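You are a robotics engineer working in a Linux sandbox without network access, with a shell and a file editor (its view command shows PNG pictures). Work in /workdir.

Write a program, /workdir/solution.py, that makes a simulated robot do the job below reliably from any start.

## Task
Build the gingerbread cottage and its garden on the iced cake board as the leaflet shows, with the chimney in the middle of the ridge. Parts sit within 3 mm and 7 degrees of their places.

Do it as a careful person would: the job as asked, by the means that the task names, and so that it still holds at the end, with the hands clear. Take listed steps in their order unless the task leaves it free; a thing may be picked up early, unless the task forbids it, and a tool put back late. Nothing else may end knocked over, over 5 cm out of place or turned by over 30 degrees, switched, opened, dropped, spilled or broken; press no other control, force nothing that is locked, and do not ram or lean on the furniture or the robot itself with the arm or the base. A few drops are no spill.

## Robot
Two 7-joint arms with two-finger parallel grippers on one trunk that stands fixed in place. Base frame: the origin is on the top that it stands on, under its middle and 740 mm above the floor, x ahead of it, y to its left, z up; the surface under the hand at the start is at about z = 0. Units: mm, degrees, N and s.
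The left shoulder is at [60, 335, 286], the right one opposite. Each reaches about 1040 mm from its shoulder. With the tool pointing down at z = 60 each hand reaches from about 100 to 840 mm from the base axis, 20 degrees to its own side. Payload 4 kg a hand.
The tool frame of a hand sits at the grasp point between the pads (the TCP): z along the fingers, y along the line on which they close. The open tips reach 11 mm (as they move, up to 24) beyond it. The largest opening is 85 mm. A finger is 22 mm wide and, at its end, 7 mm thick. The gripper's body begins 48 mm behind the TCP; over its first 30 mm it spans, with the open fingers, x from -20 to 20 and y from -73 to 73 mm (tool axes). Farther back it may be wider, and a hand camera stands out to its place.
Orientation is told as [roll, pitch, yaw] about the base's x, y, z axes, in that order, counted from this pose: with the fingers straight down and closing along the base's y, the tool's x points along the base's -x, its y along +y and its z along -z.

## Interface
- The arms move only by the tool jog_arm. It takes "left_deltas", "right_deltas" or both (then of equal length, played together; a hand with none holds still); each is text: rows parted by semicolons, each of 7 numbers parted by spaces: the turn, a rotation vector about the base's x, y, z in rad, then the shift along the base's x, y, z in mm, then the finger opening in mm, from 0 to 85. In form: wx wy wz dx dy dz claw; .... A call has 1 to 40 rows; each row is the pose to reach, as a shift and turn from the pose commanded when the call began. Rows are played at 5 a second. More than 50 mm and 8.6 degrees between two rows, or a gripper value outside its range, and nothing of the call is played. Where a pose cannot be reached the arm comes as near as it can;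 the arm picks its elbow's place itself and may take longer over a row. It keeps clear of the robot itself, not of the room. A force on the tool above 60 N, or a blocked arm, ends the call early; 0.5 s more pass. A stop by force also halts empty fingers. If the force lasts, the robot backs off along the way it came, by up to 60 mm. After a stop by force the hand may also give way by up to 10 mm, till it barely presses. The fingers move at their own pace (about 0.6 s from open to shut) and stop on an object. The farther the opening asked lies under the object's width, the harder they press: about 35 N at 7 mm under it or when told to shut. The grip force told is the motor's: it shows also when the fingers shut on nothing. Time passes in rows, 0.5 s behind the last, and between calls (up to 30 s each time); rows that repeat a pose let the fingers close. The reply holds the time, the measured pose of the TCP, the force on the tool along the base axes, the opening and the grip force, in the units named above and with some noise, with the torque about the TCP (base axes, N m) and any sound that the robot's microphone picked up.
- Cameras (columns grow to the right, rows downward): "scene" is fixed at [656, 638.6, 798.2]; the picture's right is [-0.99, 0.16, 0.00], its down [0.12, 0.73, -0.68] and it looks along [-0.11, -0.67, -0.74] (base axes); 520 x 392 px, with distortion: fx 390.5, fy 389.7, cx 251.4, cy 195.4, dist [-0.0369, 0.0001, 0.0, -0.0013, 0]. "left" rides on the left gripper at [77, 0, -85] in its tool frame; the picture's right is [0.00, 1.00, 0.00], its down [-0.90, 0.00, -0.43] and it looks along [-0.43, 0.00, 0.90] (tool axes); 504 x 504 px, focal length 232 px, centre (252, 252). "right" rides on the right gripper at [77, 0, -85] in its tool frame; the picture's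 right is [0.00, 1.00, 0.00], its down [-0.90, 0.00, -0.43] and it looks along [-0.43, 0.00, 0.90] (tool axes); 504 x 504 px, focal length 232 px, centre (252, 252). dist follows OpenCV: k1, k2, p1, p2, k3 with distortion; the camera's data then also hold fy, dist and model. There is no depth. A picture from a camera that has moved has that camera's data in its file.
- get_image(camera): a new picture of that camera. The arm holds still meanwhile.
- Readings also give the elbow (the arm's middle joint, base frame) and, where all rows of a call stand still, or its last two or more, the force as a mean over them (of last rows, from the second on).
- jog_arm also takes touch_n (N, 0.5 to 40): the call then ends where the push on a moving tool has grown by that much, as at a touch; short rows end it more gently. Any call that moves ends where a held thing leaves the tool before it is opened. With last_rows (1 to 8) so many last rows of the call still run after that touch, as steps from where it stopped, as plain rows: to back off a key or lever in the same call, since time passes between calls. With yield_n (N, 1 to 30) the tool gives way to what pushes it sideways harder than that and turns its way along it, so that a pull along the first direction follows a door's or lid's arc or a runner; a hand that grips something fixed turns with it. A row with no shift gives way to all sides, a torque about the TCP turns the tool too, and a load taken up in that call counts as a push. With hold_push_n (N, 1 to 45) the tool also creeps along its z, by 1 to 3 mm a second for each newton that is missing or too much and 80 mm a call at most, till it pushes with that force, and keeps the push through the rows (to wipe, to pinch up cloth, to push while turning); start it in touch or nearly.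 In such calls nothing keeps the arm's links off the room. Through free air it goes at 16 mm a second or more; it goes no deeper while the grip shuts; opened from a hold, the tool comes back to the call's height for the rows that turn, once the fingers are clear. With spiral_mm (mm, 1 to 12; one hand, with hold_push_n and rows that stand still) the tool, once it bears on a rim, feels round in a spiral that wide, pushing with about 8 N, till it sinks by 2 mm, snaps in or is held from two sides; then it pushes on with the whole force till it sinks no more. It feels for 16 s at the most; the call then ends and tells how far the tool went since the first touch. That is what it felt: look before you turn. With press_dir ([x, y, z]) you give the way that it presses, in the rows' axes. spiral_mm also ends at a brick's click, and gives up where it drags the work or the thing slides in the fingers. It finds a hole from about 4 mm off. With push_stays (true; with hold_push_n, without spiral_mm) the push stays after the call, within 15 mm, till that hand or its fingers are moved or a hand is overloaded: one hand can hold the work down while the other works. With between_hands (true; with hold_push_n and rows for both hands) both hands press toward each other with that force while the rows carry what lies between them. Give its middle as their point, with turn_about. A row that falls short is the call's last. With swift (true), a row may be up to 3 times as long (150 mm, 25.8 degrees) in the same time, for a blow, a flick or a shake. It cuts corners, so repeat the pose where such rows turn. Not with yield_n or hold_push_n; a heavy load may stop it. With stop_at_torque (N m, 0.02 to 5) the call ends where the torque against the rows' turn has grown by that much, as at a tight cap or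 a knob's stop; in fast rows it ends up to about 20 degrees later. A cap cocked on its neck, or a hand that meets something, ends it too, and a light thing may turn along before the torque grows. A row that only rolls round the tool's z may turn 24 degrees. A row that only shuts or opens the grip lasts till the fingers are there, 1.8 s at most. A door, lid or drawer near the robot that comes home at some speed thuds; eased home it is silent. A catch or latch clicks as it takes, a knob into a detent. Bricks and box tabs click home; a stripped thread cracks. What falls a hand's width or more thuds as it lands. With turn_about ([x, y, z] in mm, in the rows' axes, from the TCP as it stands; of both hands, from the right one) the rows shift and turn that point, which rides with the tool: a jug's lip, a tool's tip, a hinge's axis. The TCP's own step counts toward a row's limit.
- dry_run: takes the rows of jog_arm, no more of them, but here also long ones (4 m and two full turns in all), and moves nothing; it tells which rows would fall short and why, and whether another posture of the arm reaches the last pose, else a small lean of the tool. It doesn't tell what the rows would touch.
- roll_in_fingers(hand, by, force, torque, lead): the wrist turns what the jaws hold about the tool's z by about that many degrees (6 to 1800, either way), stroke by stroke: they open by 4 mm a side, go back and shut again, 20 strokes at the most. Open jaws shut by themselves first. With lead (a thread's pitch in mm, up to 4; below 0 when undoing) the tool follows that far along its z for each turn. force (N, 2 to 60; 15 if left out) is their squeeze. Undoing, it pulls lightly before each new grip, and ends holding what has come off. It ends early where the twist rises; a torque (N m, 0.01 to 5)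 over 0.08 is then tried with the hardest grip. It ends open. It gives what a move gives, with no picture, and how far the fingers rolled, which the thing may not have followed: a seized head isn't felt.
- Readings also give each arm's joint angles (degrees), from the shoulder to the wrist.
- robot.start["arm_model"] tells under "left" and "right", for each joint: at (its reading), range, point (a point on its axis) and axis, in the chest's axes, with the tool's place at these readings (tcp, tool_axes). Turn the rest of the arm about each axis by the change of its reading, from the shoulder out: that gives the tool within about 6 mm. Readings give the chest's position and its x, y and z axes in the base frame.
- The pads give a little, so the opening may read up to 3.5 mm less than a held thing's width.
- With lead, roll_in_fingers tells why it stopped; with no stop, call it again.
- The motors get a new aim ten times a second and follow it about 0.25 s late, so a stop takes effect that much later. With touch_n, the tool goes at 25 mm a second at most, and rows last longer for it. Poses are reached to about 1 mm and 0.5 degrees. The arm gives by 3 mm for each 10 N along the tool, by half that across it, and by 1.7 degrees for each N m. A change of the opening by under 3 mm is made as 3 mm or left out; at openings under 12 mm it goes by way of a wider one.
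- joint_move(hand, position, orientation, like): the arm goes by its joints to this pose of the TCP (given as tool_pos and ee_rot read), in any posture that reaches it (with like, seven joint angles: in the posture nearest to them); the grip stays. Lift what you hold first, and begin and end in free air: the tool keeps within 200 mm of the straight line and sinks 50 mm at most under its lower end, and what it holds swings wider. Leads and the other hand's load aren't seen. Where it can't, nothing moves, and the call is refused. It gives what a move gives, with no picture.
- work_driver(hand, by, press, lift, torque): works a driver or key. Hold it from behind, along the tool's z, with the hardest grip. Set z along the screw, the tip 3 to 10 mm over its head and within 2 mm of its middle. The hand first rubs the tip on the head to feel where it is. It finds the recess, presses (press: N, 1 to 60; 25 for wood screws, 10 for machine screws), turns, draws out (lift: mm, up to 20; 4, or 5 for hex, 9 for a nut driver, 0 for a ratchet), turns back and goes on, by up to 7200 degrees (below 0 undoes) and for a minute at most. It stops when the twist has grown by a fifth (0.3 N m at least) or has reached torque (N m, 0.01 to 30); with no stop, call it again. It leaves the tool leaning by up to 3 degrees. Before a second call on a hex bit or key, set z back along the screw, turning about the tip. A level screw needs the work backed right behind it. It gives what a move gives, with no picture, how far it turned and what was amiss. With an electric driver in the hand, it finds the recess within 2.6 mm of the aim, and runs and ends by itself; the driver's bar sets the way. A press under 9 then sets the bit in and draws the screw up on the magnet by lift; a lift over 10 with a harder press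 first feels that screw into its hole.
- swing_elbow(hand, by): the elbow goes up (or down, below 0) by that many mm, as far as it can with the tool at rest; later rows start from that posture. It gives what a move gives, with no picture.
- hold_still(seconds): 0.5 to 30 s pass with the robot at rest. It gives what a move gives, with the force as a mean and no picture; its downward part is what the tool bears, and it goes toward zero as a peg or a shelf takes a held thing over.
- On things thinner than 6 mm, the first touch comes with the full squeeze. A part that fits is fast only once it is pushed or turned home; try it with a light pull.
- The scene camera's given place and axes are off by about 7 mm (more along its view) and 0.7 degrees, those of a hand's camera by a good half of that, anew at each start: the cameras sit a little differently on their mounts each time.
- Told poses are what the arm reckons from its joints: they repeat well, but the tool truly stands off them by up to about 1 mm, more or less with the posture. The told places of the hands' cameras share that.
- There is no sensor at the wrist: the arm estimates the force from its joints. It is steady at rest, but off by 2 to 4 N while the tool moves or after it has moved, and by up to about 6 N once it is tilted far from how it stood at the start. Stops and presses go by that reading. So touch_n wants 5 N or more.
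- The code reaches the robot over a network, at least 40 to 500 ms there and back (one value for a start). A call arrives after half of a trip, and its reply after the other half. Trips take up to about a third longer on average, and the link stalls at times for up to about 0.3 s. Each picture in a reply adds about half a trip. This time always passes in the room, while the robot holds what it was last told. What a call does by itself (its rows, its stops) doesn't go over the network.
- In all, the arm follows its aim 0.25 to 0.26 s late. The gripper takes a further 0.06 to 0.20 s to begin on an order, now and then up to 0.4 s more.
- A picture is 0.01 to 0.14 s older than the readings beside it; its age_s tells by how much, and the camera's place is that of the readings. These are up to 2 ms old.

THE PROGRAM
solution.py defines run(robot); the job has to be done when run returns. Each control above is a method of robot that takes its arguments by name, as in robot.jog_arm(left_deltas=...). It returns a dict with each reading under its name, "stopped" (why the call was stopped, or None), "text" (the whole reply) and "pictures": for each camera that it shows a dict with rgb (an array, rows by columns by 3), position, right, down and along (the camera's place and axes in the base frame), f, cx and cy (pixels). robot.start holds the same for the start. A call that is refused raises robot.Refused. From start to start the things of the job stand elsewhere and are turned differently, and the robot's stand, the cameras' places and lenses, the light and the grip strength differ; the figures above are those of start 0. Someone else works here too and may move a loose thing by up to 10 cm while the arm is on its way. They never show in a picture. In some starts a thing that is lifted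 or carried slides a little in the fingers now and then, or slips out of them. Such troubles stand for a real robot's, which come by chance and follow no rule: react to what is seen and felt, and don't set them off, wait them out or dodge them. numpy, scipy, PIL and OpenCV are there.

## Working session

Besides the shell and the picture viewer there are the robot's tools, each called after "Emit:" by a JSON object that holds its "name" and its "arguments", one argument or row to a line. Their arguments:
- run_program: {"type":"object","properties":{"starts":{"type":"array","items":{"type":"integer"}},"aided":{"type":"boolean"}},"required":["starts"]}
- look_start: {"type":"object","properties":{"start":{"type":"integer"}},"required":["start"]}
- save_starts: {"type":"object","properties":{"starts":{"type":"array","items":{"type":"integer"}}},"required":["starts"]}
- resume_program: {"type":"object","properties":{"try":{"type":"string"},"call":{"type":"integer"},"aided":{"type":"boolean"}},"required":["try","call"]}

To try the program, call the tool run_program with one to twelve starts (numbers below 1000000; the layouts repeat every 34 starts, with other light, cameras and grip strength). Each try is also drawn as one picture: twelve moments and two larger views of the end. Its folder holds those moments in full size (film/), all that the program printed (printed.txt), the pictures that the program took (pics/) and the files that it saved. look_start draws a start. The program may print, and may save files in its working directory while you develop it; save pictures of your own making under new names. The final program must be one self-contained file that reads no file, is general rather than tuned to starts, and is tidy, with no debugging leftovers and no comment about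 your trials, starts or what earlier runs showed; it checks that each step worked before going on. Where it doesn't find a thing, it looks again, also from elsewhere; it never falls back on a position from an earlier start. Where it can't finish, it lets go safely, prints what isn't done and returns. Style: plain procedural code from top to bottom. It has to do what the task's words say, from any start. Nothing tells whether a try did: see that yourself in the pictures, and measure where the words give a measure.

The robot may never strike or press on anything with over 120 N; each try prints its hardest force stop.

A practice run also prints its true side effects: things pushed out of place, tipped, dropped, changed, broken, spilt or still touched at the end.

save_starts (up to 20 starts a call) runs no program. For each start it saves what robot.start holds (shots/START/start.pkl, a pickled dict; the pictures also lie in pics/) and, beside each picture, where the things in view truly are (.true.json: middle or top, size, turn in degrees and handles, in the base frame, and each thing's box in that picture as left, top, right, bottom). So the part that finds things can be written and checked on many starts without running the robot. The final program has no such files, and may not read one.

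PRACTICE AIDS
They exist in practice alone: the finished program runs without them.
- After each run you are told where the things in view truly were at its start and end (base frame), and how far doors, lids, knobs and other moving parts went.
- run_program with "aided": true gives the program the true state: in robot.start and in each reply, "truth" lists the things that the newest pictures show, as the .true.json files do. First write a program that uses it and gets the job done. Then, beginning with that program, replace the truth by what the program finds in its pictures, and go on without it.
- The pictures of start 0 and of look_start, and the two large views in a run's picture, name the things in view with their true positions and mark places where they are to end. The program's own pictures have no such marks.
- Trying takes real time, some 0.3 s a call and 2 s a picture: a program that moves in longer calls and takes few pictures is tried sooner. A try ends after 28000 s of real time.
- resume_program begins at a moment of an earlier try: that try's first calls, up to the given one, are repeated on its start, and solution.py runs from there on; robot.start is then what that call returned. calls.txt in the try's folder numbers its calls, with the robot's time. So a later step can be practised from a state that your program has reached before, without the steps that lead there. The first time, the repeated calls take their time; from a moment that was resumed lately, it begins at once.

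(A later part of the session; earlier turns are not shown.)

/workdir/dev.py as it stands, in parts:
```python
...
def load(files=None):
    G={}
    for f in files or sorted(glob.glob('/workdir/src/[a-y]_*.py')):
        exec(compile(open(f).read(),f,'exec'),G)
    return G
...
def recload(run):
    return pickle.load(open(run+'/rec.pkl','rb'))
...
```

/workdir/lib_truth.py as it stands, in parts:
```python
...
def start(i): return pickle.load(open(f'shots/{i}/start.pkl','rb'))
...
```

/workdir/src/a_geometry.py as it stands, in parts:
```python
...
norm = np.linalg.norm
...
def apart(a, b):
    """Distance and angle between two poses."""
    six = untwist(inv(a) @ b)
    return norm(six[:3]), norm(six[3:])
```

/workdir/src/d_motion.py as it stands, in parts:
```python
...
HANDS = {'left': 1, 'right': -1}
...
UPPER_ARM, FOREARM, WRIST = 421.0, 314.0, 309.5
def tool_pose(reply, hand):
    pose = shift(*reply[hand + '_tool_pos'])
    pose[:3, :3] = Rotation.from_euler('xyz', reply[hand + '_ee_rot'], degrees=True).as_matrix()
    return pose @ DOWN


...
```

Emit:
{"name": "run_program", "arguments": {
  "starts": [8,9,6,11,12,13,14,15,16,17,18,19],
  "aided": true
}}

```text
start 8: the program ran to its end; ended at 947 s after 382 calls; force stops 0; side effects: none; picture: runs/015_start8/film.png
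truly, at the start (base frame, mm): iced cake board middle [456.0, 21.0, 20.0], turned 44.0 degrees; gingerbread side wall middle [282.0, -151.0, 38.0], turned 44.0 degrees; gingerbread side wall middle [637.0, 186.0, 38.0], turned 44.0 degrees; gingerbread door gable middle [192.0, -57.0, 66.0], turned 44.0 degrees; gingerbread window gable middle [548.0, 281.0, 66.0], turned 44.0 degrees; gingerbread roof slab middle [237.0, -104.0, 53.0], turned 44.0 degrees; gingerbread roof slab middle [592.0, 233.0, 53.0], turned 44.0 degrees; gingerbread lower tree half middle [660.0, 118.0, 42.0], turned 44.0 degrees; gingerbread upper tree half middle [729.0, 184.0, 52.0], turned 44.0 degrees; gingerbread tall sunflower middle [254.0, -267.0, 56.0], turned 44.0 degrees; gingerbread short sunflower middle [305.0, -219.0, 41.0], turned 44.0 degrees; gingerbread short sunflower middle [356.0, -171.0, 41.0], turned 44.0 degrees; gingerbread cat middle [317.0, -297.0, 36.0], turned 44.0 degrees; gingerbread fence middle [386.0, -232.0, 25.0], turned 44.0 degrees; gingerbread fence middle [712.0, 78.0, 25.0], turned 44.0 degrees; gingerbread chimney middle [498.0, 338.0, 16.0], turned 139.0 degrees
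truly, at the end (base frame, mm): iced cake board middle [456.0, 21.0, 20.0], turned 44.0 degrees; gingerbread side wall middle [454.0, 82.0, 52.0], turned 132.0 degrees; gingerbread side wall middle [396.0, 27.0, 52.0], turned -47.0 degrees; gingerbread door gable middle [455.0, 21.0, 80.0], turned 43.0 degrees; gingerbread roof slab middle [450.0, 77.0, 108.0], turned 133.0 degrees; gingerbread roof slab middle [401.0, 30.0, 108.0], turned -47.0 degrees; gingerbread lower tree half middle [494.0, 139.0, 56.0], turned 44.0 degrees; gingerbread upper tree half middle [494.0, 138.0, 66.0], turned 134.0 degrees; gingerbread tall sunflower middle [278.0, -310.0, 18.0], turned 44.0 degrees; gingerbread short sunflower middle [305.0, -219.0, 41.0], turned 44.0 degrees; gingerbread short sunflower middle [356.0, -171.0, 41.0], turned 44.0 degrees; gingerbread cat middle [317.0, -296.0, 36.0], turned 44.0 degrees; gingerbread fence middle [386.0, -232.0, 25.0], turned 44.0 degrees; gingerbread fence middle [712.0, 78.0, 25.0], turned 44.0 degrees; gingerbread chimney middle [426.0, 53.0, 155.0], turned -137.0 degrees; gingerbread cottage leaflet middle [244.0, 253.0, 133.0], turned 47.0 degrees
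Not done: the tall sunflower is not in its place

start 9: the program ran to its end; ended at 423 s after 206 calls; force stops 0; side effects: none; picture: runs/015_start9/film.png
truly, at the start (base frame, mm): iced cake board middle [494.0, -56.0, 20.0], turned 90.0 degrees; gingerbread side wall middle [498.0, -301.0, 38.0], turned 90.0 degrees; gingerbread side wall middle [500.0, 189.0, 38.0], turned 90.0 degrees; gingerbread door gable middle [368.0, -301.0, 66.0], turned 90.0 degrees; gingerbread window gable middle [370.0, 189.0, 66.0], turned 90.0 degrees; gingerbread roof slab middle [433.0, -301.0, 53.0], turned 90.0 degrees; gingerbread roof slab middle [435.0, 189.0, 53.0], turned 90.0 degrees; gingerbread lower tree half middle [565.0, 158.0, 42.0], turned 90.0 degrees; gingerbread upper tree half middle [565.0, 253.0, 52.0], turned 90.0 degrees; gingerbread tall sunflower middle [563.0, -402.0, 56.0], turned 90.0 degrees; gingerbread short sunflower middle [563.0, -332.0, 41.0], turned 90.0 degrees; gingerbread short sunflower middle [563.0, -262.0, 41.0], turned 90.0 degrees; gingerbread cat middle [628.0, -377.0, 36.0], turned 90.0 degrees; gingerbread fence middle [628.0, -282.0, 25.0], turned 90.0 degrees; gingerbread fence middle [630.0, 168.0, 25.0], turned 90.0 degrees; gingerbread chimney middle [297.0, 221.0, 16.0], turned 10.0 degrees
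truly, at the end (base frame, mm): iced cake board middle [494.0, -56.0, 20.0], turned 90.0 degrees; gingerbread side wall middle [449.0, -17.0, 52.0], turned 0.0 degrees; gingerbread side wall middle [449.0, -97.0, 52.0], turned -180.0 degrees; gingerbread door gable middle [493.0, -57.0, 80.0], turned 90.0 degrees; gingerbread window gable middle [405.0, -57.0, 80.0], turned 90.0 degrees; gingerbread roof slab middle [450.0, -23.0, 108.0], turned -180.0 degrees; gingerbread roof slab middle [448.0, -91.0, 108.0], turned 0.0 degrees; gingerbread lower tree half middle [565.0, 158.0, 42.0], turned 90.0 degrees; gingerbread upper tree half middle [565.0, 253.0, 52.0], turned 90.0 degrees; gingerbread tall sunflower middle [563.0, -402.0, 56.0], turned 90.0 degrees; gingerbread short sunflower middle [563.0, -332.0, 41.0], turned 90.0 degrees; gingerbread short sunflower middle [563.0, -262.0, 41.0], turned 90.0 degrees; gingerbread cat middle [628.0, -377.0, 36.0], turned 90.0 degrees; gingerbread fence middle [628.0, -282.0, 25.0], turned 90.0 degrees; gingerbread fence middle [630.0, 168.0, 25.0], turned 90.0 degrees; gingerbread chimney middle [297.0, 221.0, 16.0], turned 10.0 degrees
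Not done: the chimney could not be found

start 6: the program ran to its end; ended at 702 s after 344 calls; force stops 0; side effects: none; picture: runs/015_start6/film.png
truly, at the start (base frame, mm): iced cake board middle [505.0, 47.0, 20.0], turned 89.0 degrees; gingerbread side wall middle [505.0, -198.0, 38.0], turned 89.0 degrees; gingerbread side wall middle [515.0, 292.0, 38.0], turned 89.0 degrees; gingerbread door gable middle [375.0, -196.0, 66.0], turned 89.0 degrees; gingerbread window gable middle [385.0, 294.0, 66.0], turned 89.0 degrees; gingerbread roof slab middle [440.0, -197.0, 53.0], turned 89.0 degrees; gingerbread roof slab middle [450.0, 293.0, 53.0], turned 89.0 degrees; gingerbread lower tree half middle [580.0, 261.0, 42.0], turned 89.0 degrees; gingerbread upper tree half middle [581.0, 355.0, 52.0], turned 89.0 degrees; gingerbread tall sunflower middle [568.0, -299.0, 56.0], turned 89.0 degrees; gingerbread short sunflower middle [570.0, -229.0, 41.0], turned 89.0 degrees; gingerbread short sunflower middle [571.0, -159.0, 41.0], turned 89.0 degrees; gingerbread cat middle [634.0, -276.0, 36.0], turned 89.0 degrees; gingerbread fence middle [636.0, -181.0, 25.0], turned 89.0 degrees; gingerbread fence middle [645.0, 269.0, 25.0], turned 89.0 degrees; gingerbread chimney middle [666.0, 367.0, 29.0], turned 113.0 degrees
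truly, at the end (base frame, mm): iced cake board middle [505.0, 47.0, 20.0], turned 89.0 degrees; gingerbread side wall middle [462.0, 88.0, 52.0], turned -1.0 degrees; gingerbread side wall middle [460.0, 8.0, 52.0], turned 179.0 degrees; gingerbread door gable middle [504.0, 47.0, 80.0], turned -91.0 degrees; gingerbread window gable middle [417.0, 49.0, 80.0], turned 89.0 degrees; gingerbread roof slab middle [462.0, 82.0, 108.0], turned 179.0 degrees; gingerbread roof slab middle [460.0, 14.0, 108.0], turned -1.0 degrees; gingerbread lower tree half middle [448.0, 156.0, 56.0], turned -91.0 degrees; gingerbread upper tree half middle [447.0, 157.0, 66.0], turned 179.0 degrees; gingerbread tall sunflower middle [423.0, -63.0, 70.0], turned 89.0 degrees; gingerbread short sunflower middle [503.0, -65.0, 55.0], turned 89.0 degrees; gingerbread short sunflower middle [537.0, 159.0, 55.0], turned -91.0 degrees; gingerbread cat middle [555.0, -2.0, 50.0], turned 89.0 degrees; gingerbread fence middle [602.0, -39.0, 39.0], turned 89.0 degrees; gingerbread fence middle [606.0, 131.0, 39.0], turned 89.0 degrees; gingerbread chimney middle [462.0, 48.0, 155.0], turned 89.0 degrees

start 11: the program ran to its end; ended at 665 s after 342 calls; force stops 0; side effects: none; picture: runs/015_start11/film.png
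truly, at the start (base frame, mm): iced cake board middle [518.0, -2.0, 20.0], turned 89.0 degrees; gingerbread side wall middle [519.0, -247.0, 38.0], turned 89.0 degrees; gingerbread side wall middle [526.0, 243.0, 38.0], turned 89.0 degrees; gingerbread door gable middle [389.0, -245.0, 66.0], turned 89.0 degrees; gingerbread window gable middle [396.0, 245.0, 66.0], turned 89.0 degrees; gingerbread roof slab middle [454.0, -246.0, 53.0], turned 89.0 degrees; gingerbread roof slab middle [461.0, 244.0, 53.0], turned 89.0 degrees; gingerbread lower tree half middle [591.0, 212.0, 42.0], turned 89.0 degrees; gingerbread upper tree half middle [592.0, 307.0, 52.0], turned 89.0 degrees; gingerbread tall sunflower middle [583.0, -348.0, 56.0], turned 89.0 degrees; gingerbread short sunflower middle [584.0, -278.0, 41.0], turned 89.0 degrees; gingerbread short sunflower middle [585.0, -208.0, 41.0], turned 89.0 degrees; gingerbread cat middle [648.0, -324.0, 36.0], turned 89.0 degrees; gingerbread fence middle [650.0, -229.0, 25.0], turned 89.0 degrees; gingerbread fence middle [656.0, 221.0, 25.0], turned 89.0 degrees; gingerbread chimney middle [688.0, 206.0, 29.0], turned -116.0 degrees
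truly, at the end (base frame, mm): iced cake board middle [518.0, -2.0, 20.0], turned 89.0 degrees; gingerbread side wall middle [473.0, 39.0, 52.0], turned -1.0 degrees; gingerbread side wall middle [472.0, -42.0, 52.0], turned 179.0 degrees; gingerbread door gable middle [516.0, -2.0, 80.0], turned 89.0 degrees; gingerbread window gable middle [429.0, -1.0, 80.0], turned 89.0 degrees; gingerbread roof slab middle [474.0, 33.0, 108.0], turned 179.0 degrees; gingerbread roof slab middle [473.0, -35.0, 108.0], turned -1.0 degrees; gingerbread lower tree half middle [459.0, 107.0, 56.0], turned -91.0 degrees; gingerbread upper tree half middle [459.0, 107.0, 66.0], turned 179.0 degrees; gingerbread tall sunflower middle [436.0, -112.0, 70.0], turned -91.0 degrees; gingerbread short sunflower middle [516.0, -114.0, 55.0], turned 89.0 degrees; gingerbread short sunflower middle [549.0, 110.0, 55.0], turned -91.0 degrees; gingerbread cat middle [568.0, -51.0, 50.0], turned 89.0 degrees; gingerbread fence middle [615.0, -88.0, 39.0], turned 89.0 degrees; gingerbread fence middle [617.0, 82.0, 39.0], turned 89.0 degrees; gingerbread chimney middle [474.0, -1.0, 155.0], turned -91.0 degrees

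start 12: the program ran to its end; ended at 740 s after 372 calls; force stops 0; side effects: none; picture: runs/015_start12/film.png
truly, at the start (base frame, mm): iced cake board middle [502.0, 19.0, 20.0], turned 91.0 degrees; gingerbread side wall middle [512.0, -225.0, 38.0], turned 91.0 degrees; gingerbread side wall middle [502.0, 265.0, 38.0], turned 91.0 degrees; gingerbread door gable middle [382.0, -228.0, 66.0], turned 91.0 degrees; gingerbread window gable middle [372.0, 262.0, 66.0], turned 91.0 degrees; gingerbread roof slab middle [447.0, -227.0, 53.0], turned 91.0 degrees; gingerbread roof slab middle [437.0, 263.0, 53.0], turned 91.0 degrees; gingerbread lower tree half middle [568.0, 236.0, 42.0], turned 91.0 degrees; gingerbread upper tree half middle [566.0, 331.0, 52.0], turned 91.0 degrees; gingerbread tall sunflower middle [579.0, -324.0, 56.0], turned 91.0 degrees; gingerbread short sunflower middle [578.0, -254.0, 41.0], turned 91.0 degrees; gingerbread short sunflower middle [577.0, -184.0, 41.0], turned 91.0 degrees; gingerbread cat middle [644.0, -298.0, 36.0], turned 91.0 degrees; gingerbread fence middle [642.0, -203.0, 25.0], turned 91.0 degrees; gingerbread fence middle [633.0, 247.0, 25.0], turned 91.0 degrees; gingerbread chimney middle [653.0, 154.0, 29.0], turned 130.0 degrees
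truly, at the end (base frame, mm): iced cake board middle [502.0, 19.0, 20.0], turned 91.0 degrees; gingerbread side wall middle [456.0, 58.0, 52.0], turned 1.0 degrees; gingerbread side wall middle [459.0, -22.0, 52.0], turned -179.0 degrees; gingerbread door gable middle [502.0, 18.0, 80.0], turned 92.0 degrees; gingerbread window gable middle [414.0, 16.0, 80.0], turned 92.0 degrees; gingerbread roof slab middle [457.0, 51.0, 108.0], turned -179.0 degrees; gingerbread roof slab middle [459.0, -17.0, 108.0], turned 1.0 degrees; gingerbread lower tree half middle [440.0, 126.0, 56.0], turned -89.0 degrees; gingerbread upper tree half middle [440.0, 126.0, 66.0], turned -179.0 degrees; gingerbread tall sunflower middle [425.0, -95.0, 70.0], turned -89.0 degrees; gingerbread short sunflower middle [505.0, -93.0, 55.0], turned 91.0 degrees; gingerbread short sunflower middle [530.0, 132.0, 55.0], turned -89.0 degrees; gingerbread cat middle [553.0, -27.0, 50.0], turned 91.0 degrees; gingerbread fence middle [602.0, -64.0, 39.0], turned 91.0 degrees; gingerbread fence middle [599.0, 106.0, 39.0], turned 91.0 degrees; gingerbread chimney middle [458.0, 17.0, 155.0], turned 91.0 degrees

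start 13: the program ran to its end; ended at 751 s after 208 calls; force stops 0; side effects: pressed on coffee mill with the arm or base; picture: runs/015_start13/film.png
truly, at the start (base frame, mm): iced cake board middle [455.0, -8.0, 20.0], turned 92.0 degrees; gingerbread side wall middle [467.0, -252.0, 38.0], turned 92.0 degrees; gingerbread side wall middle [452.0, 237.0, 38.0], turned 92.0 degrees; gingerbread door gable middle [337.0, -256.0, 66.0], turned 92.0 degrees; gingerbread window gable middle [322.0, 234.0, 66.0], turned 92.0 degrees; gingerbread roof slab middle [402.0, -254.0, 53.0], turned 92.0 degrees; gingerbread roof slab middle [387.0, 236.0, 53.0], turned 92.0 degrees; gingerbread lower tree half middle [518.0, 209.0, 42.0], turned 92.0 degrees; gingerbread upper tree half middle [515.0, 304.0, 52.0], turned 92.0 degrees; gingerbread tall sunflower middle [535.0, -350.0, 56.0], turned 92.0 degrees; gingerbread short sunflower middle [533.0, -280.0, 41.0], turned 92.0 degrees; gingerbread short sunflower middle [531.0, -210.0, 41.0], turned 92.0 degrees; gingerbread cat middle [599.0, -323.0, 36.0], turned 92.0 degrees; gingerbread fence middle [596.0, -228.0, 25.0], turned 92.0 degrees; gingerbread fence middle [583.0, 221.0, 25.0], turned 92.0 degrees; gingerbread chimney middle [653.0, 322.0, 16.0], turned 139.0 degrees
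truly, at the end (base frame, mm): iced cake board middle [455.0, -8.0, 20.0], turned 92.0 degrees; gingerbread side wall middle [408.0, 31.0, 52.0], turned 2.0 degrees; gingerbread side wall middle [410.0, -49.0, 52.0], turned -178.0 degrees; gingerbread door gable middle [453.0, -8.0, 80.0], turned 92.0 degrees; gingerbread window gable middle [365.0, -11.0, 80.0], turned 91.0 degrees; gingerbread roof slab middle [409.0, 24.0, 108.0], turned -178.0 degrees; gingerbread roof slab middle [410.0, -43.0, 108.0], turned 2.0 degrees; gingerbread lower tree half middle [518.0, 209.0, 42.0], turned 92.0 degrees; gingerbread upper tree half middle [515.0, 304.0, 52.0], turned 92.0 degrees; gingerbread tall sunflower middle [535.0, -350.0, 56.0], turned 92.0 degrees; gingerbread short sunflower middle [533.0, -280.0, 41.0], turned 92.0 degrees; gingerbread short sunflower middle [531.0, -210.0, 41.0], turned 92.0 degrees; gingerbread cat middle [599.0, -323.0, 36.0], turned 92.0 degrees; gingerbread fence middle [596.0, -228.0, 25.0], turned 92.0 degrees; gingerbread fence middle [583.0, 221.0, 25.0], turned 92.0 degrees; gingerbread chimney middle [443.0, 382.0, 25.0], turned -99.0 degrees
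Not done: the chimney is not in its place

start 14: the program ran to its end; ended at 815 s after 431 calls; force stops 0; side effects: none; picture: runs/015_start14/film.png
truly, at the start (base frame, mm): iced cake board middle [516.0, 36.0, 20.0], turned 91.0 degrees; gingerbread side wall middle [525.0, -209.0, 38.0], turned 91.0 degrees; gingerbread side wall middle [518.0, 281.0, 38.0], turned 91.0 degrees; gingerbread door gable middle [395.0, -211.0, 66.0], turned 91.0 degrees; gingerbread window gable middle [388.0, 279.0, 66.0], turned 91.0 degrees; gingerbread roof slab middle [460.0, -210.0, 53.0], turned 91.0 degrees; gingerbread roof slab middle [453.0, 280.0, 53.0], turned 91.0 degrees; gingerbread lower tree half middle [584.0, 252.0, 42.0], turned 91.0 degrees; gingerbread upper tree half middle [582.0, 347.0, 52.0], turned 91.0 degrees; gingerbread tall sunflower middle [591.0, -308.0, 56.0], turned 91.0 degrees; gingerbread short sunflower middle [590.0, -238.0, 41.0], turned 91.0 degrees; gingerbread short sunflower middle [589.0, -168.0, 41.0], turned 91.0 degrees; gingerbread cat middle [656.0, -282.0, 36.0], turned 91.0 degrees; gingerbread fence middle [654.0, -187.0, 25.0], turned 91.0 degrees; gingerbread fence middle [649.0, 263.0, 25.0], turned 91.0 degrees; gingerbread chimney middle [677.0, 436.0, 29.0], turned -171.0 degrees
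truly, at the end (base frame, mm): iced cake board middle [517.0, 36.0, 20.0], turned 91.0 degrees; gingerbread side wall middle [472.0, 75.0, 52.0], turned 1.0 degrees; gingerbread side wall middle [473.0, -5.0, 52.0], turned -179.0 degrees; gingerbread door gable middle [516.0, 36.0, 80.0], turned -89.0 degrees; gingerbread window gable middle [428.0, 34.0, 80.0], turned 91.0 degrees; gingerbread roof slab middle [473.0, 69.0, 108.0], turned -179.0 degrees; gingerbread roof slab middle [472.0, 1.0, 108.0], turned 1.0 degrees; gingerbread lower tree half middle [456.0, 143.0, 56.0], turned -89.0 degrees; gingerbread upper tree half middle [456.0, 144.0, 66.0], turned -179.0 degrees; gingerbread tall sunflower middle [438.0, -77.0, 70.0], turned 91.0 degrees; gingerbread short sunflower middle [518.0, -76.0, 55.0], turned 91.0 degrees; gingerbread short sunflower middle [546.0, 148.0, 55.0], turned 90.0 degrees; gingerbread cat middle [567.0, -11.0, 50.0], turned 91.0 degrees; gingerbread fence middle [616.0, -47.0, 39.0], turned 90.0 degrees; gingerbread fence middle [613.0, 122.0, 39.0], turned 91.0 degrees; gingerbread chimney middle [473.0, 35.0, 155.0], turned 91.0 degrees

start 15: the program ran to its end; ended at 803 s after 394 calls; force stops 0; side effects: none; picture: runs/015_start15/film.png
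truly, at the start (base frame, mm): iced cake board middle [548.0, 124.0, 20.0], turned -171.0 degrees; gingerbread side wall middle [517.0, -138.0, 38.0], turned 92.0 degrees; gingerbread side wall middle [502.0, 351.0, 38.0], turned 92.0 degrees; gingerbread door gable middle [387.0, -142.0, 66.0], turned 92.0 degrees; gingerbread window gable middle [372.0, 347.0, 66.0], turned 92.0 degrees; gingerbread roof slab middle [452.0, -140.0, 53.0], turned 92.0 degrees; gingerbread roof slab middle [437.0, 349.0, 53.0], turned 92.0 degrees; gingerbread lower tree half middle [568.0, 323.0, 42.0], turned 92.0 degrees; gingerbread upper tree half middle [565.0, 418.0, 52.0], turned 92.0 degrees; gingerbread tall sunflower middle [585.0, -236.0, 56.0], turned 92.0 degrees; gingerbread short sunflower middle [583.0, -166.0, 41.0], turned 92.0 degrees; gingerbread short sunflower middle [581.0, -96.0, 41.0], turned 92.0 degrees; gingerbread cat middle [650.0, -209.0, 36.0], turned 92.0 degrees; gingerbread fence middle [647.0, -114.0, 25.0], turned 92.0 degrees; gingerbread fence middle [633.0, 335.0, 25.0], turned 92.0 degrees; gingerbread chimney middle [708.0, 342.0, 16.0], turned -139.0 degrees
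truly, at the end (base frame, mm): iced cake board middle [548.0, 124.0, 20.0], turned -171.0 degrees; gingerbread side wall middle [517.0, 74.0, 52.0], turned 99.0 degrees; gingerbread side wall middle [595.0, 86.0, 52.0], turned 99.0 degrees; gingerbread door gable middle [549.0, 123.0, 80.0], turned -171.0 degrees; gingerbread window gable middle [563.0, 36.0, 80.0], turned -171.0 degrees; gingerbread roof slab middle [523.0, 75.0, 108.0], turned -81.0 degrees; gingerbread roof slab middle [590.0, 85.0, 108.0], turned 99.0 degrees; gingerbread lower tree half middle [452.0, 47.0, 56.0], turned 10.0 degrees; gingerbread upper tree half middle [453.0, 47.0, 66.0], turned 100.0 degrees; gingerbread tall sunflower middle [672.0, 63.0, 70.0], turned -171.0 degrees; gingerbread short sunflower middle [659.0, 143.0, 55.0], turned 10.0 degrees; gingerbread short sunflower middle [434.0, 135.0, 55.0], turned 9.0 degrees; gingerbread cat middle [588.0, 181.0, 50.0], turned -171.0 degrees; gingerbread fence middle [448.0, 206.0, 39.0], turned -170.0 degrees; gingerbread fence middle [616.0, 234.0, 39.0], turned -170.0 degrees; gingerbread chimney middle [556.0, 80.0, 155.0], turned -171.0 degrees

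start 16: the program ran to its end; ended at 718 s after 327 calls; force stops 0; side effects: none; picture: runs/015_start16/film.png
truly, at the start (base frame, mm): iced cake board middle [508.0, -24.0, 20.0], turned 10.0 degrees; gingerbread side wall middle [511.0, -259.0, 38.0], turned 90.0 degrees; gingerbread side wall middle [511.0, 231.0, 38.0], turned 90.0 degrees; gingerbread door gable middle [381.0, -259.0, 66.0], turned 90.0 degrees; gingerbread window gable middle [381.0, 231.0, 66.0], turned 90.0 degrees; gingerbread roof slab middle [446.0, -259.0, 53.0], turned 90.0 degrees; gingerbread roof slab middle [446.0, 231.0, 53.0], turned 90.0 degrees; gingerbread lower tree half middle [576.0, 201.0, 42.0], turned 90.0 degrees; gingerbread upper tree half middle [576.0, 296.0, 52.0], turned 90.0 degrees; gingerbread tall sunflower middle [576.0, -359.0, 56.0], turned 90.0 degrees; gingerbread short sunflower middle [576.0, -289.0, 41.0], turned 90.0 degrees; gingerbread short sunflower middle [576.0, -219.0, 41.0], turned 90.0 degrees; gingerbread cat middle [641.0, -334.0, 36.0], turned 90.0 degrees; gingerbread fence middle [641.0, -239.0, 25.0], turned 90.0 degrees; gingerbread fence middle [641.0, 211.0, 25.0], turned 90.0 degrees; gingerbread chimney middle [686.0, 454.0, 16.0], turned -98.0 degrees
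truly, at the end (base frame, mm): iced cake board middle [508.0, -24.0, 20.0], turned 10.0 degrees; gingerbread side wall middle [540.0, 27.0, 52.0], turned 101.0 degrees; gingerbread side wall middle [461.0, 13.0, 52.0], turned 101.0 degrees; gingerbread door gable middle [509.0, -23.0, 80.0], turned -170.0 degrees; gingerbread window gable middle [492.0, 63.0, 80.0], turned 10.0 degrees; gingerbread roof slab middle [534.0, 26.0, 108.0], turned 101.0 degrees; gingerbread roof slab middle [467.0, 15.0, 108.0], turned -79.0 degrees; gingerbread lower tree half middle [576.0, 201.0, 42.0], turned 90.0 degrees; gingerbread upper tree half middle [576.0, 296.0, 52.0], turned 90.0 degrees; gingerbread tall sunflower middle [576.0, -359.0, 56.0], turned 90.0 degrees; gingerbread short sunflower middle [576.0, -289.0, 41.0], turned 90.0 degrees; gingerbread short sunflower middle [576.0, -219.0, 41.0], turned 90.0 degrees; gingerbread cat middle [641.0, -334.0, 36.0], turned 90.0 degrees; gingerbread fence middle [641.0, -239.0, 25.0], turned 90.0 degrees; gingerbread fence middle [641.0, 211.0, 25.0], turned 90.0 degrees; gingerbread chimney middle [686.0, 455.0, 16.0], turned -94.0 degrees
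Not done: the chimney is not in its place

start 17: the program ran to its end; ended at 1043 s after 563 calls; force stops 0; side effects: none; picture: runs/015_start17/film.png
truly, at the start (base frame, mm): iced cake board middle [497.0, 111.0, 20.0], turned 91.0 degrees; gingerbread side wall middle [505.0, -134.0, 38.0], turned 91.0 degrees; gingerbread side wall middle [499.0, 356.0, 38.0], turned 91.0 degrees; gingerbread door gable middle [375.0, -136.0, 66.0], turned 91.0 degrees; gingerbread window gable middle [369.0, 354.0, 66.0], turned 91.0 degrees; gingerbread roof slab middle [440.0, -135.0, 53.0], turned 91.0 degrees; gingerbread roof slab middle [434.0, 355.0, 53.0], turned 91.0 degrees; gingerbread lower tree half middle [564.0, 327.0, 42.0], turned 91.0 degrees; gingerbread upper tree half middle [563.0, 422.0, 52.0], turned 91.0 degrees; gingerbread tall sunflower middle [571.0, -233.0, 56.0], turned 91.0 degrees; gingerbread short sunflower middle [570.0, -163.0, 41.0], turned 91.0 degrees; gingerbread short sunflower middle [569.0, -93.0, 41.0], turned 91.0 degrees; gingerbread cat middle [635.0, -208.0, 36.0], turned 91.0 degrees; gingerbread fence middle [634.0, -113.0, 25.0], turned 91.0 degrees; gingerbread fence middle [629.0, 337.0, 25.0], turned 91.0 degrees; gingerbread chimney middle [704.0, 289.0, 16.0], turned -148.0 degrees
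truly, at the end (base frame, mm): iced cake board middle [497.0, 111.0, 20.0], turned 91.0 degrees; gingerbread side wall middle [452.0, 150.0, 52.0], turned 1.0 degrees; gingerbread side wall middle [453.0, 70.0, 52.0], turned -179.0 degrees; gingerbread door gable middle [496.0, 112.0, 80.0], turned -89.0 degrees; gingerbread window gable middle [408.0, 110.0, 80.0], turned 91.0 degrees; gingerbread roof slab middle [452.0, 145.0, 108.0], turned -179.0 degrees; gingerbread roof slab middle [453.0, 77.0, 108.0], turned 1.0 degrees; gingerbread lower tree half middle [564.0, 325.0, 42.0], turned 90.0 degrees; gingerbread upper tree half middle [563.0, 422.0, 52.0], turned 91.0 degrees; gingerbread tall sunflower middle [571.0, -233.0, 56.0], turned 91.0 degrees; gingerbread short sunflower middle [570.0, -163.0, 41.0], turned 91.0 degrees; gingerbread short sunflower middle [569.0, -93.0, 41.0], turned 91.0 degrees; gingerbread cat middle [635.0, -208.0, 36.0], turned 91.0 degrees; gingerbread fence middle [634.0, -113.0, 25.0], turned 91.0 degrees; gingerbread fence middle [629.0, 337.0, 25.0], turned 91.0 degrees; gingerbread chimney middle [452.0, 111.0, 155.0], turned -89.0 degrees
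Not done: the lower tree half is not in its place

start 18: the program ran to its end; ended at 726 s after 349 calls; force stops 0; side effects: none; picture: runs/015_start18/film.png
truly, at the start (base frame, mm): iced cake board middle [548.0, -28.0, 20.0], turned -2.0 degrees; gingerbread side wall middle [527.0, -286.0, 38.0], turned 91.0 degrees; gingerbread side wall middle [521.0, 204.0, 38.0], turned 91.0 degrees; gingerbread door gable middle [397.0, -287.0, 66.0], turned 91.0 degrees; gingerbread window gable middle [391.0, 203.0, 66.0], turned 91.0 degrees; gingerbread roof slab middle [462.0, -286.0, 53.0], turned 91.0 degrees; gingerbread roof slab middle [456.0, 204.0, 53.0], turned 91.0 degrees; gingerbread lower tree half middle [586.0, 175.0, 42.0], turned 91.0 degrees; gingerbread upper tree half middle [585.0, 270.0, 52.0], turned 91.0 degrees; gingerbread tall sunflower middle [594.0, -385.0, 56.0], turned 91.0 degrees; gingerbread short sunflower middle [593.0, -315.0, 41.0], turned 91.0 degrees; gingerbread short sunflower middle [592.0, -245.0, 41.0], turned 91.0 degrees; gingerbread cat middle [658.0, -359.0, 36.0], turned 91.0 degrees; gingerbread fence middle [657.0, -264.0, 25.0], turned 91.0 degrees; gingerbread fence middle [651.0, 186.0, 25.0], turned 91.0 degrees; gingerbread chimney middle [680.0, 337.0, 29.0], turned -122.0 degrees
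truly, at the end (base frame, mm): iced cake board middle [548.0, -28.0, 20.0], turned -2.0 degrees; gingerbread side wall middle [590.0, 16.0, 52.0], turned 88.0 degrees; gingerbread side wall middle [510.0, 18.0, 52.0], turned 88.0 degrees; gingerbread door gable middle [549.0, -27.0, 80.0], turned 178.0 degrees; gingerbread window gable middle [552.0, 61.0, 80.0], turned 179.0 degrees; gingerbread roof slab middle [584.0, 16.0, 108.0], turned 88.0 degrees; gingerbread roof slab middle [516.0, 18.0, 108.0], turned -92.0 degrees; gingerbread lower tree half middle [658.0, 29.0, 56.0], turned -2.0 degrees; gingerbread upper tree half middle [658.0, 29.0, 66.0], turned 88.0 degrees; gingerbread tall sunflower middle [439.0, 55.0, 70.0], turned 179.0 degrees; gingerbread short sunflower middle [437.0, -26.0, 55.0], turned -1.0 degrees; gingerbread short sunflower middle [659.0, -62.0, 55.0], turned 178.0 degrees; gingerbread fence middle [461.0, -124.0, 39.0], turned -1.0 degrees; gingerbread fence middle [630.0, -129.0, 39.0], turned -2.0 degrees; gingerbread chimney middle [550.0, 18.0, 155.0], turned 178.0 degrees; sponge middle [365.0, 655.0, 156.0]

start 19: the program ran to its end; ended at 668 s after 342 calls; force stops 0; side effects: none; picture: runs/015_start19/film.png
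truly, at the start (base frame, mm): iced cake board middle [500.0, -55.0, 20.0], turned 90.0 degrees; gingerbread side wall middle [505.0, -300.0, 38.0], turned 90.0 degrees; gingerbread side wall middle [505.0, 190.0, 38.0], turned 90.0 degrees; gingerbread door gable middle [375.0, -300.0, 66.0], turned 90.0 degrees; gingerbread window gable middle [375.0, 190.0, 66.0], turned 90.0 degrees; gingerbread roof slab middle [440.0, -300.0, 53.0], turned 90.0 degrees; gingerbread roof slab middle [440.0, 190.0, 53.0], turned 90.0 degrees; gingerbread lower tree half middle [570.0, 160.0, 42.0], turned 90.0 degrees; gingerbread upper tree half middle [570.0, 255.0, 52.0], turned 90.0 degrees; gingerbread tall sunflower middle [570.0, -400.0, 56.0], turned 90.0 degrees; gingerbread short sunflower middle [570.0, -330.0, 41.0], turned 90.0 degrees; gingerbread short sunflower middle [570.0, -260.0, 41.0], turned 90.0 degrees; gingerbread cat middle [635.0, -375.0, 36.0], turned 90.0 degrees; gingerbread fence middle [635.0, -280.0, 25.0], turned 90.0 degrees; gingerbread fence middle [635.0, 170.0, 25.0], turned 90.0 degrees; gingerbread chimney middle [671.0, 297.0, 29.0], turned -122.0 degrees
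truly, at the end (base frame, mm): iced cake board middle [500.0, -55.0, 20.0], turned 90.0 degrees; gingerbread side wall middle [455.0, -16.0, 52.0], turned 0.0 degrees; gingerbread side wall middle [455.0, -96.0, 52.0], turned 180.0 degrees; gingerbread door gable middle [499.0, -56.0, 80.0], turned 90.0 degrees; gingerbread window gable middle [411.0, -56.0, 80.0], turned 90.0 degrees; gingerbread roof slab middle [456.0, -22.0, 108.0], turned 180.0 degrees; gingerbread roof slab middle [455.0, -90.0, 108.0], turned 0.0 degrees; gingerbread lower tree half middle [440.0, 53.0, 56.0], turned -90.0 degrees; gingerbread upper tree half middle [440.0, 53.0, 66.0], turned -180.0 degrees; gingerbread tall sunflower middle [420.0, -167.0, 70.0], turned 90.0 degrees; gingerbread short sunflower middle [501.0, -167.0, 55.0], turned 90.0 degrees; gingerbread short sunflower middle [529.0, 57.0, 55.0], turned 90.0 degrees; gingerbread cat middle [550.0, -103.0, 50.0], turned 90.0 degrees; gingerbread fence middle [598.0, -141.0, 39.0], turned 90.0 degrees; gingerbread fence middle [598.0, 30.0, 39.0], turned 90.0 degrees; gingerbread chimney middle [456.0, -56.0, 155.0], turned 90.0 degrees
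```

```bash
cd /workdir; python3 check.py runs/015_start{6,11,12,14,15,18,19}; for s in 8 9 13 16 17; do echo "== $s"; grep -E "PLAN|False|STOPPED|HEARD|JOINTS|LOWGRIP|SET_BACK|spot |REFUSED" runs/015_start$s/log.txt | sed 's/  */ /g' | cut -c1-150 | sed -n '/PLAN roof/,$p' | grep -v "PLAN roof" | head -24; done
```

```text
runs/015_start6 OK  | worst 2.1 mm (chimney), yaw 0, tilt 0 341 END real 1129
runs/015_start11 OK  | worst 1.2 mm (chimney), yaw 0, tilt 0 339 END real 1065
runs/015_start12 OK  | worst 2.1 mm (roof slab), yaw 1, tilt 0 369 END real 1267
runs/015_start14 OK  | worst 1.6 mm (roof slab), yaw 1, tilt 0 428 END real 1378
runs/015_start15 OK  | worst 2.4 mm (upper tree half), yaw 1, tilt 0 391 END real 1358
runs/015_start18 OK  | worst 2.1 mm (short sunflower), yaw 1, tilt 0 346 END real 1187
runs/015_start19 OK  | worst 1.5 mm (chimney), yaw 0, tilt 0 339 END real 1066
== 8
138 spot yes [498.21 339.15 15.62] true-est [ 0.4 -1. -0.6] yaw 1 tilt 88
140 spot yes [498.17 339.43 15. ] true-est [ 1. -1.2 -0.8] yaw -7 tilt 88
140 PLAN chimney None t 329.8 real 519
140 PLAN chimney ('left', 'rack', 'tilt 90 w 24 cost 52') t 329.8 real 536
142 spot yes [497.99 338.96 14.9 ] true-est [ 1.1 -0.7 -0.6] yaw -9 tilt 88
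158 PLAN chimney ('left', 'board', 'tilt 35 w 24 cost 18') t 382.2 real 605
160 spot yes [664.6 358.22 24.49] true-est [ 0.5 -0.6 -1.2] yaw 1 tilt 88
179 PLAN lower tree half ('left', 'board', 'tilt 0 w 7.0 cost 2') t 427.1 real 680
199 PLAN upper tree half ('left', 'board', 'tilt 12 w 7.0 cost 17') t 464.4 real 752
219 PLAN tall sunflower ('right', 'board', 'tilt 12 w 7.0 cost 12') t 508.8 real 826
224 JOINTS right [-66.1, -15.2, -70.1, 145.0, -39.0, 39.3, 82.1]
224 TAKE False
224 PLAN tall sunflower ('right', 'board', 'tilt 12 w 7.0 cost 9') t 534.2 real 854
225 JOINTS right [-116.7, -67.0, -72.9, 118.4, -50.1, 89.9, -77.1]
227 JOINTS right [-104.0, -66.7, -64.9, 130.2, -44.4, 89.7, -76.3]
228 JOINTS right [-105.9, -71.3, -71.6, 134.4, -52.2, 86.1, -74.0]
229 JOINTS right [-105.8, -71.3, -71.6, 134.4, -52.2, 86.1, -74.0]
231 JOINTS right [-105.0, -69.1, -68.8, 132.8, -48.8, 87.3, -75.1]
232 JOINTS right [-106.1, -17.2, -127.7, 117.7, -32.0, 55.5, 106.4]
233 JOINTS right [-128.1, -31.1, -175.1, 89.3, -3.0, 71.7, 175.3]
235 JOINTS right [-128.1, -31.1, -175.1, 89.3, -2.9, 71.7, 175.6]
237 JOINTS right [-128.0, -31.7, -175.0, 88.4, -2.8, 72.7, 175.5]
239 JOINTS right [-127.8, -31.4, -174.9, 88.6, -2.6, 72.5, 175.6]
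241 JOINTS right [-127.8, -31.5, -175.0, 88.6, -2.6, 72.5, 175.6]
== 9
155 spot yes [297.82 221.14 15.55] true-est [0.4 0. 0.8] yaw 3 tilt 88
157 spot yes [298.23 220.15 15.63] true-est [0.3 1.1 1.1] yaw -3 tilt 88
159 spot no [298.23 220.15 15.63] 
163 spot no [298.23 220.15 15.63] 
165 spot no [298.23 220.15 15.63] 
167 spot no [298.23 220.15 15.63] 
171 spot yes [296.36 221.25 15.99] true-est [ 0. -0.4 -0.6] yaw -1 tilt 88
173 spot yes [298.72 220.4 15.53] true-est [0.4 0.9 1.6] yaw 4 tilt 88
175 spot no [298.72 220.4 15.53] 
179 spot no [298.72 220.4 15.53] 
181 spot no [298.72 220.4 15.53] 
183 spot no [298.72 220.4 15.53] 
187 spot yes [297.66 221.29 15.52] true-est [ 0.5 -0.2 0.7] yaw 4 tilt 88
189 spot yes [298.29 220.51 15.56] true-est [0.4 0.7 1.2] yaw -0 tilt 88
191 spot no [298.29 220.51 15.56] 
195 spot no [298.29 220.51 15.56] 
197 spot no [298.29 220.51 15.56] 
199 spot no [298.29 220.51 15.56] 
== 13
153 spot yes [651.92 321.16 15.46] true-est [-0.5 1.3 0.3] yaw -4 tilt 88
155 spot yes [652.7 320.87 15.51] true-est [-0.5 1.1 -0.5] yaw -2 tilt 88
155 PLAN chimney None t 363.9 real 579
155 PLAN chimney ('left', 'rack', 'tilt 70 w 24 cost 41') t 363.9 real 587
157 spot yes [652.69 320.7 15.02] true-est [-1. 1.2 -0.6] yaw -2 tilt 88
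173 PLAN chimney ('left', 'board', 'tilt 35 w 24 cost 19') t 409.0 real 655
175 STOPPED jog_arm stopped in row 3 (left hand): the arm was blocked (upper arm on something outside); the commanded pose is now the measured one [-0
176 spot yes [441.96 380.98 24.38] true-est [-0.6 -0.9 1.2] yaw 5 tilt 88
177 STOPPED jog_arm stopped in row 4 (left hand): the arm was blocked (upper arm on something outside); the commanded pose is now the measured one [0.
177 TAKE False
177 PLAN chimney ('left', 'board', 'tilt 35 w 24 cost 19') t 426.6 real 679
178 STOPPED jog_arm stopped in row 5 (left hand): the arm was blocked (upper arm on something outside); the commanded pose is now the measured one [0.
179 spot yes [442.34 381.42 24.34] true-est [-0.6 -0.6 0.7] yaw 6 tilt 88
180 STOPPED jog_arm stopped in row 5 (left hand): the arm was blocked (upper arm on something outside); the commanded pose is now the measured one [0.
180 TAKE False
180 PLAN chimney ('left', 'board', 'tilt 35 w 24 cost 18') t 433.5 real 690
181 STOPPED jog_arm stopped in row 1 (left hand): the arm was blocked (upper arm on something outside); the commanded pose is now the measured one [0.
182 spot yes [442.02 380.92 24.37] true-est [-0.6 -0.8 1.2] yaw 4 tilt 88
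183 STOPPED jog_arm stopped in row 1 (left hand): the arm was blocked (upper arm on something outside); the commanded pose is now the measured one [0.
183 TAKE False
183 PLAN chimney ('left', 'board', 'tilt 35 w 24 cost 19') t 481.3 real 752
184 STOPPED jog_arm stopped in row 1 (left hand): the arm was blocked (upper arm on something outside); the commanded pose is now the measured one [0.
185 spot yes [441.94 380.84 24.39] true-est [-0.6 -0.9 1.3] yaw 5 tilt 88
186 STOPPED jog_arm stopped in row 1 (left hand): the arm was blocked (upper arm on something outside); the commanded pose is now the measured one [0.
== 16
142 LOWER False
148 LOWER False
156 LOWER False
163 SET_BACK None
163 PUT False
187 spot yes [684.49 453.89 15.7 ] true-est [-0.3 -1.5 0.3] yaw 1 tilt 88
189 spot yes [685.08 454.89 15.34] true-est [-0.7 -1. -0.7] yaw 1 tilt 88
189 PLAN chimney ('left', 'board', 'tilt 55 w 24 cost 25') t 397.5 real 648
191 spot yes [685.05 454.81 15.08] true-est [-0.9 -1. -0.7] yaw -1 tilt 88
192 TAKE False
192 PLAN chimney ('left', 'board', 'tilt 55 w 24 cost 26') t 407.7 real 660
194 spot yes [685.24 455.21 15.27] true-est [-0.8 -0.9 -1.1] yaw 1 tilt 88
195 TAKE False
195 PLAN chimney ('left', 'board', 'tilt 55 w 24 cost 26') t 415.4 real 674
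197 spot yes [684.95 455.11 15.44] true-est [-0.6 -1.2 -0.9] yaw -2 tilt 88
198 TAKE False
198 PLAN chimney ('left', 'board', 'tilt 55 w 24 cost 27') t 422.2 real 684
200 spot yes [684.45 454.98 15.04] true-est [-1. -1.7 -0.7] yaw -6 tilt 88
208 JOINTS left [-25.6, 78.7, -110.4, 1.2, 77.2, 116.0, 110.2]
217 LOWER False
228 SET_BACK None
228 PUT False
228 PLAN chimney ('left', 'board', 'tilt 55 w 24 cost 26') t 487.0 real 807
230 spot yes [684.94 454.96 15.42] true-est [-0.6 -1.2 -0.8] yaw 1 tilt 88
== 17
181 spot yes [703.19 288.97 15.64] true-est [-0.3 -0.4 0.7] yaw 7 tilt 88
183 spot yes [703.69 288.36 15.44] true-est [-0.5 0.4 0.6] yaw -8 tilt 88
183 PLAN chimney None t 389.0 real 621
183 PLAN chimney ('left', 'rack', 'tilt 90 w 24 cost 43') t 389.0 real 630
185 spot yes [703.64 288.33 15. ] true-est [-1. 0.4 0.7] yaw 6 tilt 88
205 PLAN chimney ('left', 'board', 'tilt 35 w 24 cost 18') t 440.2 real 701
208 spot yes [476.47 497.09 24.36] true-est [-0.6 -0.9 0.5] yaw 1 tilt 88
222 JOINTS left [51.9, 68.4, 111.8, 98.9, 116.4, -117.4, -175.3]
224 JOINTS left [51.9, 68.3, 111.7, 98.9, 116.5, -117.4, -175.3]
226 JOINTS left [51.9, 68.1, 111.7, 99.4, 116.3, -117.4, -175.4]
228 JOINTS left [52.0, 68.2, 111.7, 99.6, 116.3, -117.3, -175.3]
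230 JOINTS left [51.8, 68.2, 111.4, 99.3, 116.5, -117.6, -175.4]
231 HOVER False
232 JOINTS left [6.3, 58.0, 90.1, 97.4, 123.9, -117.5, -175.3]
234 JOINTS left [3.9, 58.0, 89.2, 97.1, 123.7, -117.8, -175.0]
236 JOINTS left [2.0, 57.4, 87.8, 97.0, 123.7, -117.3, -175.4]
238 JOINTS left [1.0, 57.5, 87.3, 96.9, 123.6, -117.5, -175.2]
240 JOINTS left [0.5, 57.6, 87.1, 96.4, 123.6, -117.6, -175.1]
241 HOVER False
242 JOINTS left [-6.0, 67.4, 72.6, 101.1, 114.6, -104.8, -172.2]
243 JOINTS left [-6.4, 69.1, 71.2, 101.3, 113.1, -103.4, -171.5]
245 JOINTS left [-6.4, 69.1, 71.2, 101.3, 113.1, -103.4, -171.5]
246 JOINTS left [-5.5, 65.5, 73.9, 100.7, 116.3, -106.0, -173.1]
246 SET_BACK None
```

```bash
cd /workdir && cat > tmp/sw.py <<'E'
import sys;sys.path.insert(0,'/workdir')
from dev import *
G=load();globals().update(G);np.set_printoptions(precision=0,suppress=True,linewidth=200)
def swivel(r,h):
    T=tool_pose(r,h);S=np.array([60,335*HANDS[h],286.]);w=T[:3,3]-WRIST*T[:3,2];a=(w-S)/norm(w-S);o=np.cross(Z,a);o/=norm(o);u=np.cross(a,o);e=np.array(r[h+'_elbow'])-S
    return np.degrees(np.arctan2(e@o*HANDS[h],e@u)),norm(w-S)
if __name__=='__main__':
    R=recload(sys.argv[1]);h=sys.argv[2];last=None
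    for c,n,r in R['calls']:
        if int(sys.argv[3])<=c<=int(sys.argv[4]) and h+'_elbow' in r:
            T=tool_pose(r,h)
            if last is not None and max(apart(T,last))<6: continue
            last=T;s,sp=swivel(r,h)
            print(c,n[:5],T[:3,3],'z',(T[:3,2]*100),'elb',np.array(r[h+'_elbow']),'sw %.0f span %.0f'%(s,sp),np.array(r[h+'_joint angles']))
E
python3 tmp/sw.py runs/015_start13 left 150 178; python3 tmp/sw.py runs/015_start17 left 180 224;  python3 tmp/sw.py runs/015_start8 right 200 228; python3 - <<'E'
import pickle,numpy as np
s=pickle.load(open('/workdir/shots/0/start.pkl','rb'));np.set_printoptions(precision=2,suppress=True,linewidth=200)
for k,v in s['arm_model']['left'].items(): print(k,np.round(v,2).tolist())
E
ls runs/015_start13/film
```

```text
150 jog_a [430. 500. 280.] z [  -1.   -0. -100.] elb [147. 412. 689.] sw 8 span 507 [-40.  17. -21.  93.   6.  72. 108.]
152 jog_a [448. 322. 229.] z [   0.   -0. -100.] elb [177. 377. 687.] sw 9 span 463 [-19.  18. -26. 103.   9.  62.  78.]
154 jog_a [730. 369. 105.] z [   0.   -0. -100.] elb [425. 398. 485.] sw 19 span 683 [-10.  62. -20.  43.  18.  77.  84.]
156 jog_a [658. 370.  81.] z [-24.  21. -95.] elb [435. 332. 476.] sw 5 span 678 [ 0. 63. -4. 46. 15. 86. 34.]
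158 jog_a [666. 310.  81.] z [-24.  21. -95.] elb [442. 297. 459.] sw 6 span 692 [ 6. 66. -4. 40. 14. 90. 31.]
159 jog_a [666. 310.  34.] z [-24.  21. -95.] elb [451. 296. 438.] sw 6 span 688 [ 6. 69. -4. 42. 14. 85. 30.]
166 jog_a [666. 310.  54.] z [-24.  21. -95.] elb [447. 296. 447.] sw 6 span 690 [ 6. 68. -4. 41. 14. 87. 30.]
167 jog_a [444. 399.  62.] z [ -5. -31. -95.] elb [307. 411. 617.] sw -4 span 436 [-17.  38.   8. 109. -28.  48. -36.]
170 jog_a [445. 399.  43.] z [ -6. -32. -95.] elb [320. 418. 605.] sw -4 span 437 [-18.  41.   8. 108. -29.  46. -34.]
173 jog_a [446. 399.  85.] z [ -6. -32. -95.] elb [295. 404. 627.] sw -5 span 444 [-16.  36.   9. 107. -27.  52. -38.]
174 jog_a [376. 462.  90.] z [ -4. -78. -62.] elb [ 92. 738. 384.] sw 68 span 493 [-84.  77. -70.  95.  24.  75. 104.]
175 jog_a [373. 469.  90.] z [ -7. -79. -61.] elb [105. 732. 403.] sw 62 span 504 [-82.  75. -65.  92.  20.  76. 110.]
178 jog_a [372. 478.  93.] z [ -8. -79. -61.] elb [106. 732. 402.] sw 62 span 513 [-82.  75. -66.  90.  20.  79. 112.]
180 jog_a [498. 440. 230.] z [  -0.   -0. -100.] elb [212. 423. 667.] sw 11 span 518 [-30.  25. -22.  91.  10.  66.  94.]
182 jog_a [743. 336. 106.] z [   0.    0. -100.] elb [435. 371. 472.] sw 17 span 694 [ -5.  64. -17.  38.  16.  79.  84.]
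184 jog_a [717. 203.  82.] z [   2.    2. -100.] elb [416. 249. 494.] sw -4 span 672 [ 14.  60.   6.  49.  -4.  70. -41.]
186 jog_a [713. 294.  82.] z [   2.    1. -100.] elb [416. 301. 509.] sw -3 span 657 [  6.  58.   6.  54.  -4.  67. -32.]
187 jog_a [713. 294.  35.] z [   2.    1. -100.] elb [427. 300. 489.] sw -3 span 651 [  6.  61.   6.  56.  -5.  62. -32.]
198 jog_a [713. 295.  55.] z [   2.    1. -100.] elb [422. 300. 498.] sw -4 span 653 [  6.  60.   6.  56.  -5.  64. -32.]
199 jog_a [470. 506.  62.] z [  -2.    2. -100.] elb [326. 364. 610.] sw -15 span 457 [ -6.  39.  25. 105. -22.  41. -80.]
202 jog_a [471. 507.  45.] z [  -2.    2. -100.] elb [336. 369. 601.] sw -15 span 455 [ -7.  41.  24. 105. -23.  39. -79.]
205 jog_a [472. 507.  86.] z [  -2.    2. -100.] elb [313. 358. 621.] sw -15 span 462 [ -5.  37.  26. 104. -20.  45. -81.]
206 jog_a [372. 515.  90.] z [ 43. -68. -59.] elb [143. 638. 560.] sw 10 span 431 [-74.  50. -12. 109. 140. -62. -27.]
209 jog_a [462. 520.  91.] z [ 42. -69. -59.] elb [197. 635. 541.] sw 12 span 482 [-65.  53. -14.  98. 137. -63. -36.]
210 jog_a [462. 520.  36.] z [ 42. -69. -59.] elb [208. 661. 499.] sw 13 span 487 [-65.  60. -14.  97. 137. -58. -32.]
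221 jog_a [462. 520.  57.] z [ 42. -69. -59.] elb [205. 651. 516.] sw 13 span 484 [-65.  57. -14.  98. 137. -60. -33.]
222 jog_a [454. 230. 215.] z [-12. -15. -98.] elb [314.  29. 435.] sw -92 span 493 [  52.   68.  112.   99.  116. -117. -175.]
200 jog_a [ 430. -500.  280.] z [   0.    1. -100.] elb [ 146. -409.  690.] sw 7 span 506 [-40.  16. -19.  93.   5.  71. 110.]
222 jog_a [ 234. -176.  151.] z [-16. -14. -98.] elb [ 264. -376.  651.] sw 33 span 344 [-10.  31. -71. 126.  29.  60. 144.]
224 jog_a [ 246. -216.  153.] z [ 11.  17. -98.] elb [   4. -228.  690.] sw -23 span 237 [-66. -15. -70. 145. -39.  39.  82.]
225 jog_a [ 344. -292.  153.] z [-15. -15. -98.] elb [226.  23. 445.] sw -84 span 381 [-117.  -67.  -73.  118.  -50.   90.  -77.]
227 jog_a [ 257. -266.  152.] z [-16. -14. -98.] elb [145.  49. 447.] sw -88 span 318 [-104.  -67.  -65.  130.  -44.   90.  -76.]
228 jog_a [ 256. -266.  103.] z [-16. -14. -98.] elb [160.  58. 415.] sw -87 span 295 [-106.  -71.  -72.  134.  -52.   86.  -74.]
at [-2.42, 20.45, -41.41, 84.19, 13.52, 80.47, 140.53]
range [[-175.0, 175.0], [-126.0, 126.0], [-175.0, 175.0], [2.0, 145.0], [-175.0, 175.0], [-117.0, 117.0], [-175.0, 175.0]]
point [[60.0, 330.0, -128.3], [59.8, 335.4, 0.0], [132.9, 344.8, 197.2], [202.6, 343.0, 395.7], [357.6, 207.5, 362.6], [438.2, 141.0, 345.1], [438.0, 140.8, 177.6]]
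axis [[0.0, 0.0, -1.0], [-0.04, 1.0, 0.0], [0.35, 0.01, 0.94], [0.59, 0.78, -0.23], [0.76, -0.63, -0.17], [0.64, 0.77, -0.0], [-0.0, -0.0, -1.0]]
00_0s.png
01_20s.png
02_49s.png
03_88s.png
04_121s.png
05_161s.png
06_208s.png
07_261s.png
08_332s.png
09_481s.png
10_650s.png
11_751s.pngTraceback (most recent call last):
  File "<stdin>", line 3, in <module>
    return _wrapfunc(a, 'round', decimals=decimals, out=out)
    return _wrapit(obj, method, *args, **kwds)
    result = getattr(arr, method)(*args, **kwds)
numpy._core._exceptions._UFuncOutputCastingError: Cannot cast ufunc 'multiply' output from dtype('float64') to dtype('bool') with casting rule 'same_kind'
```

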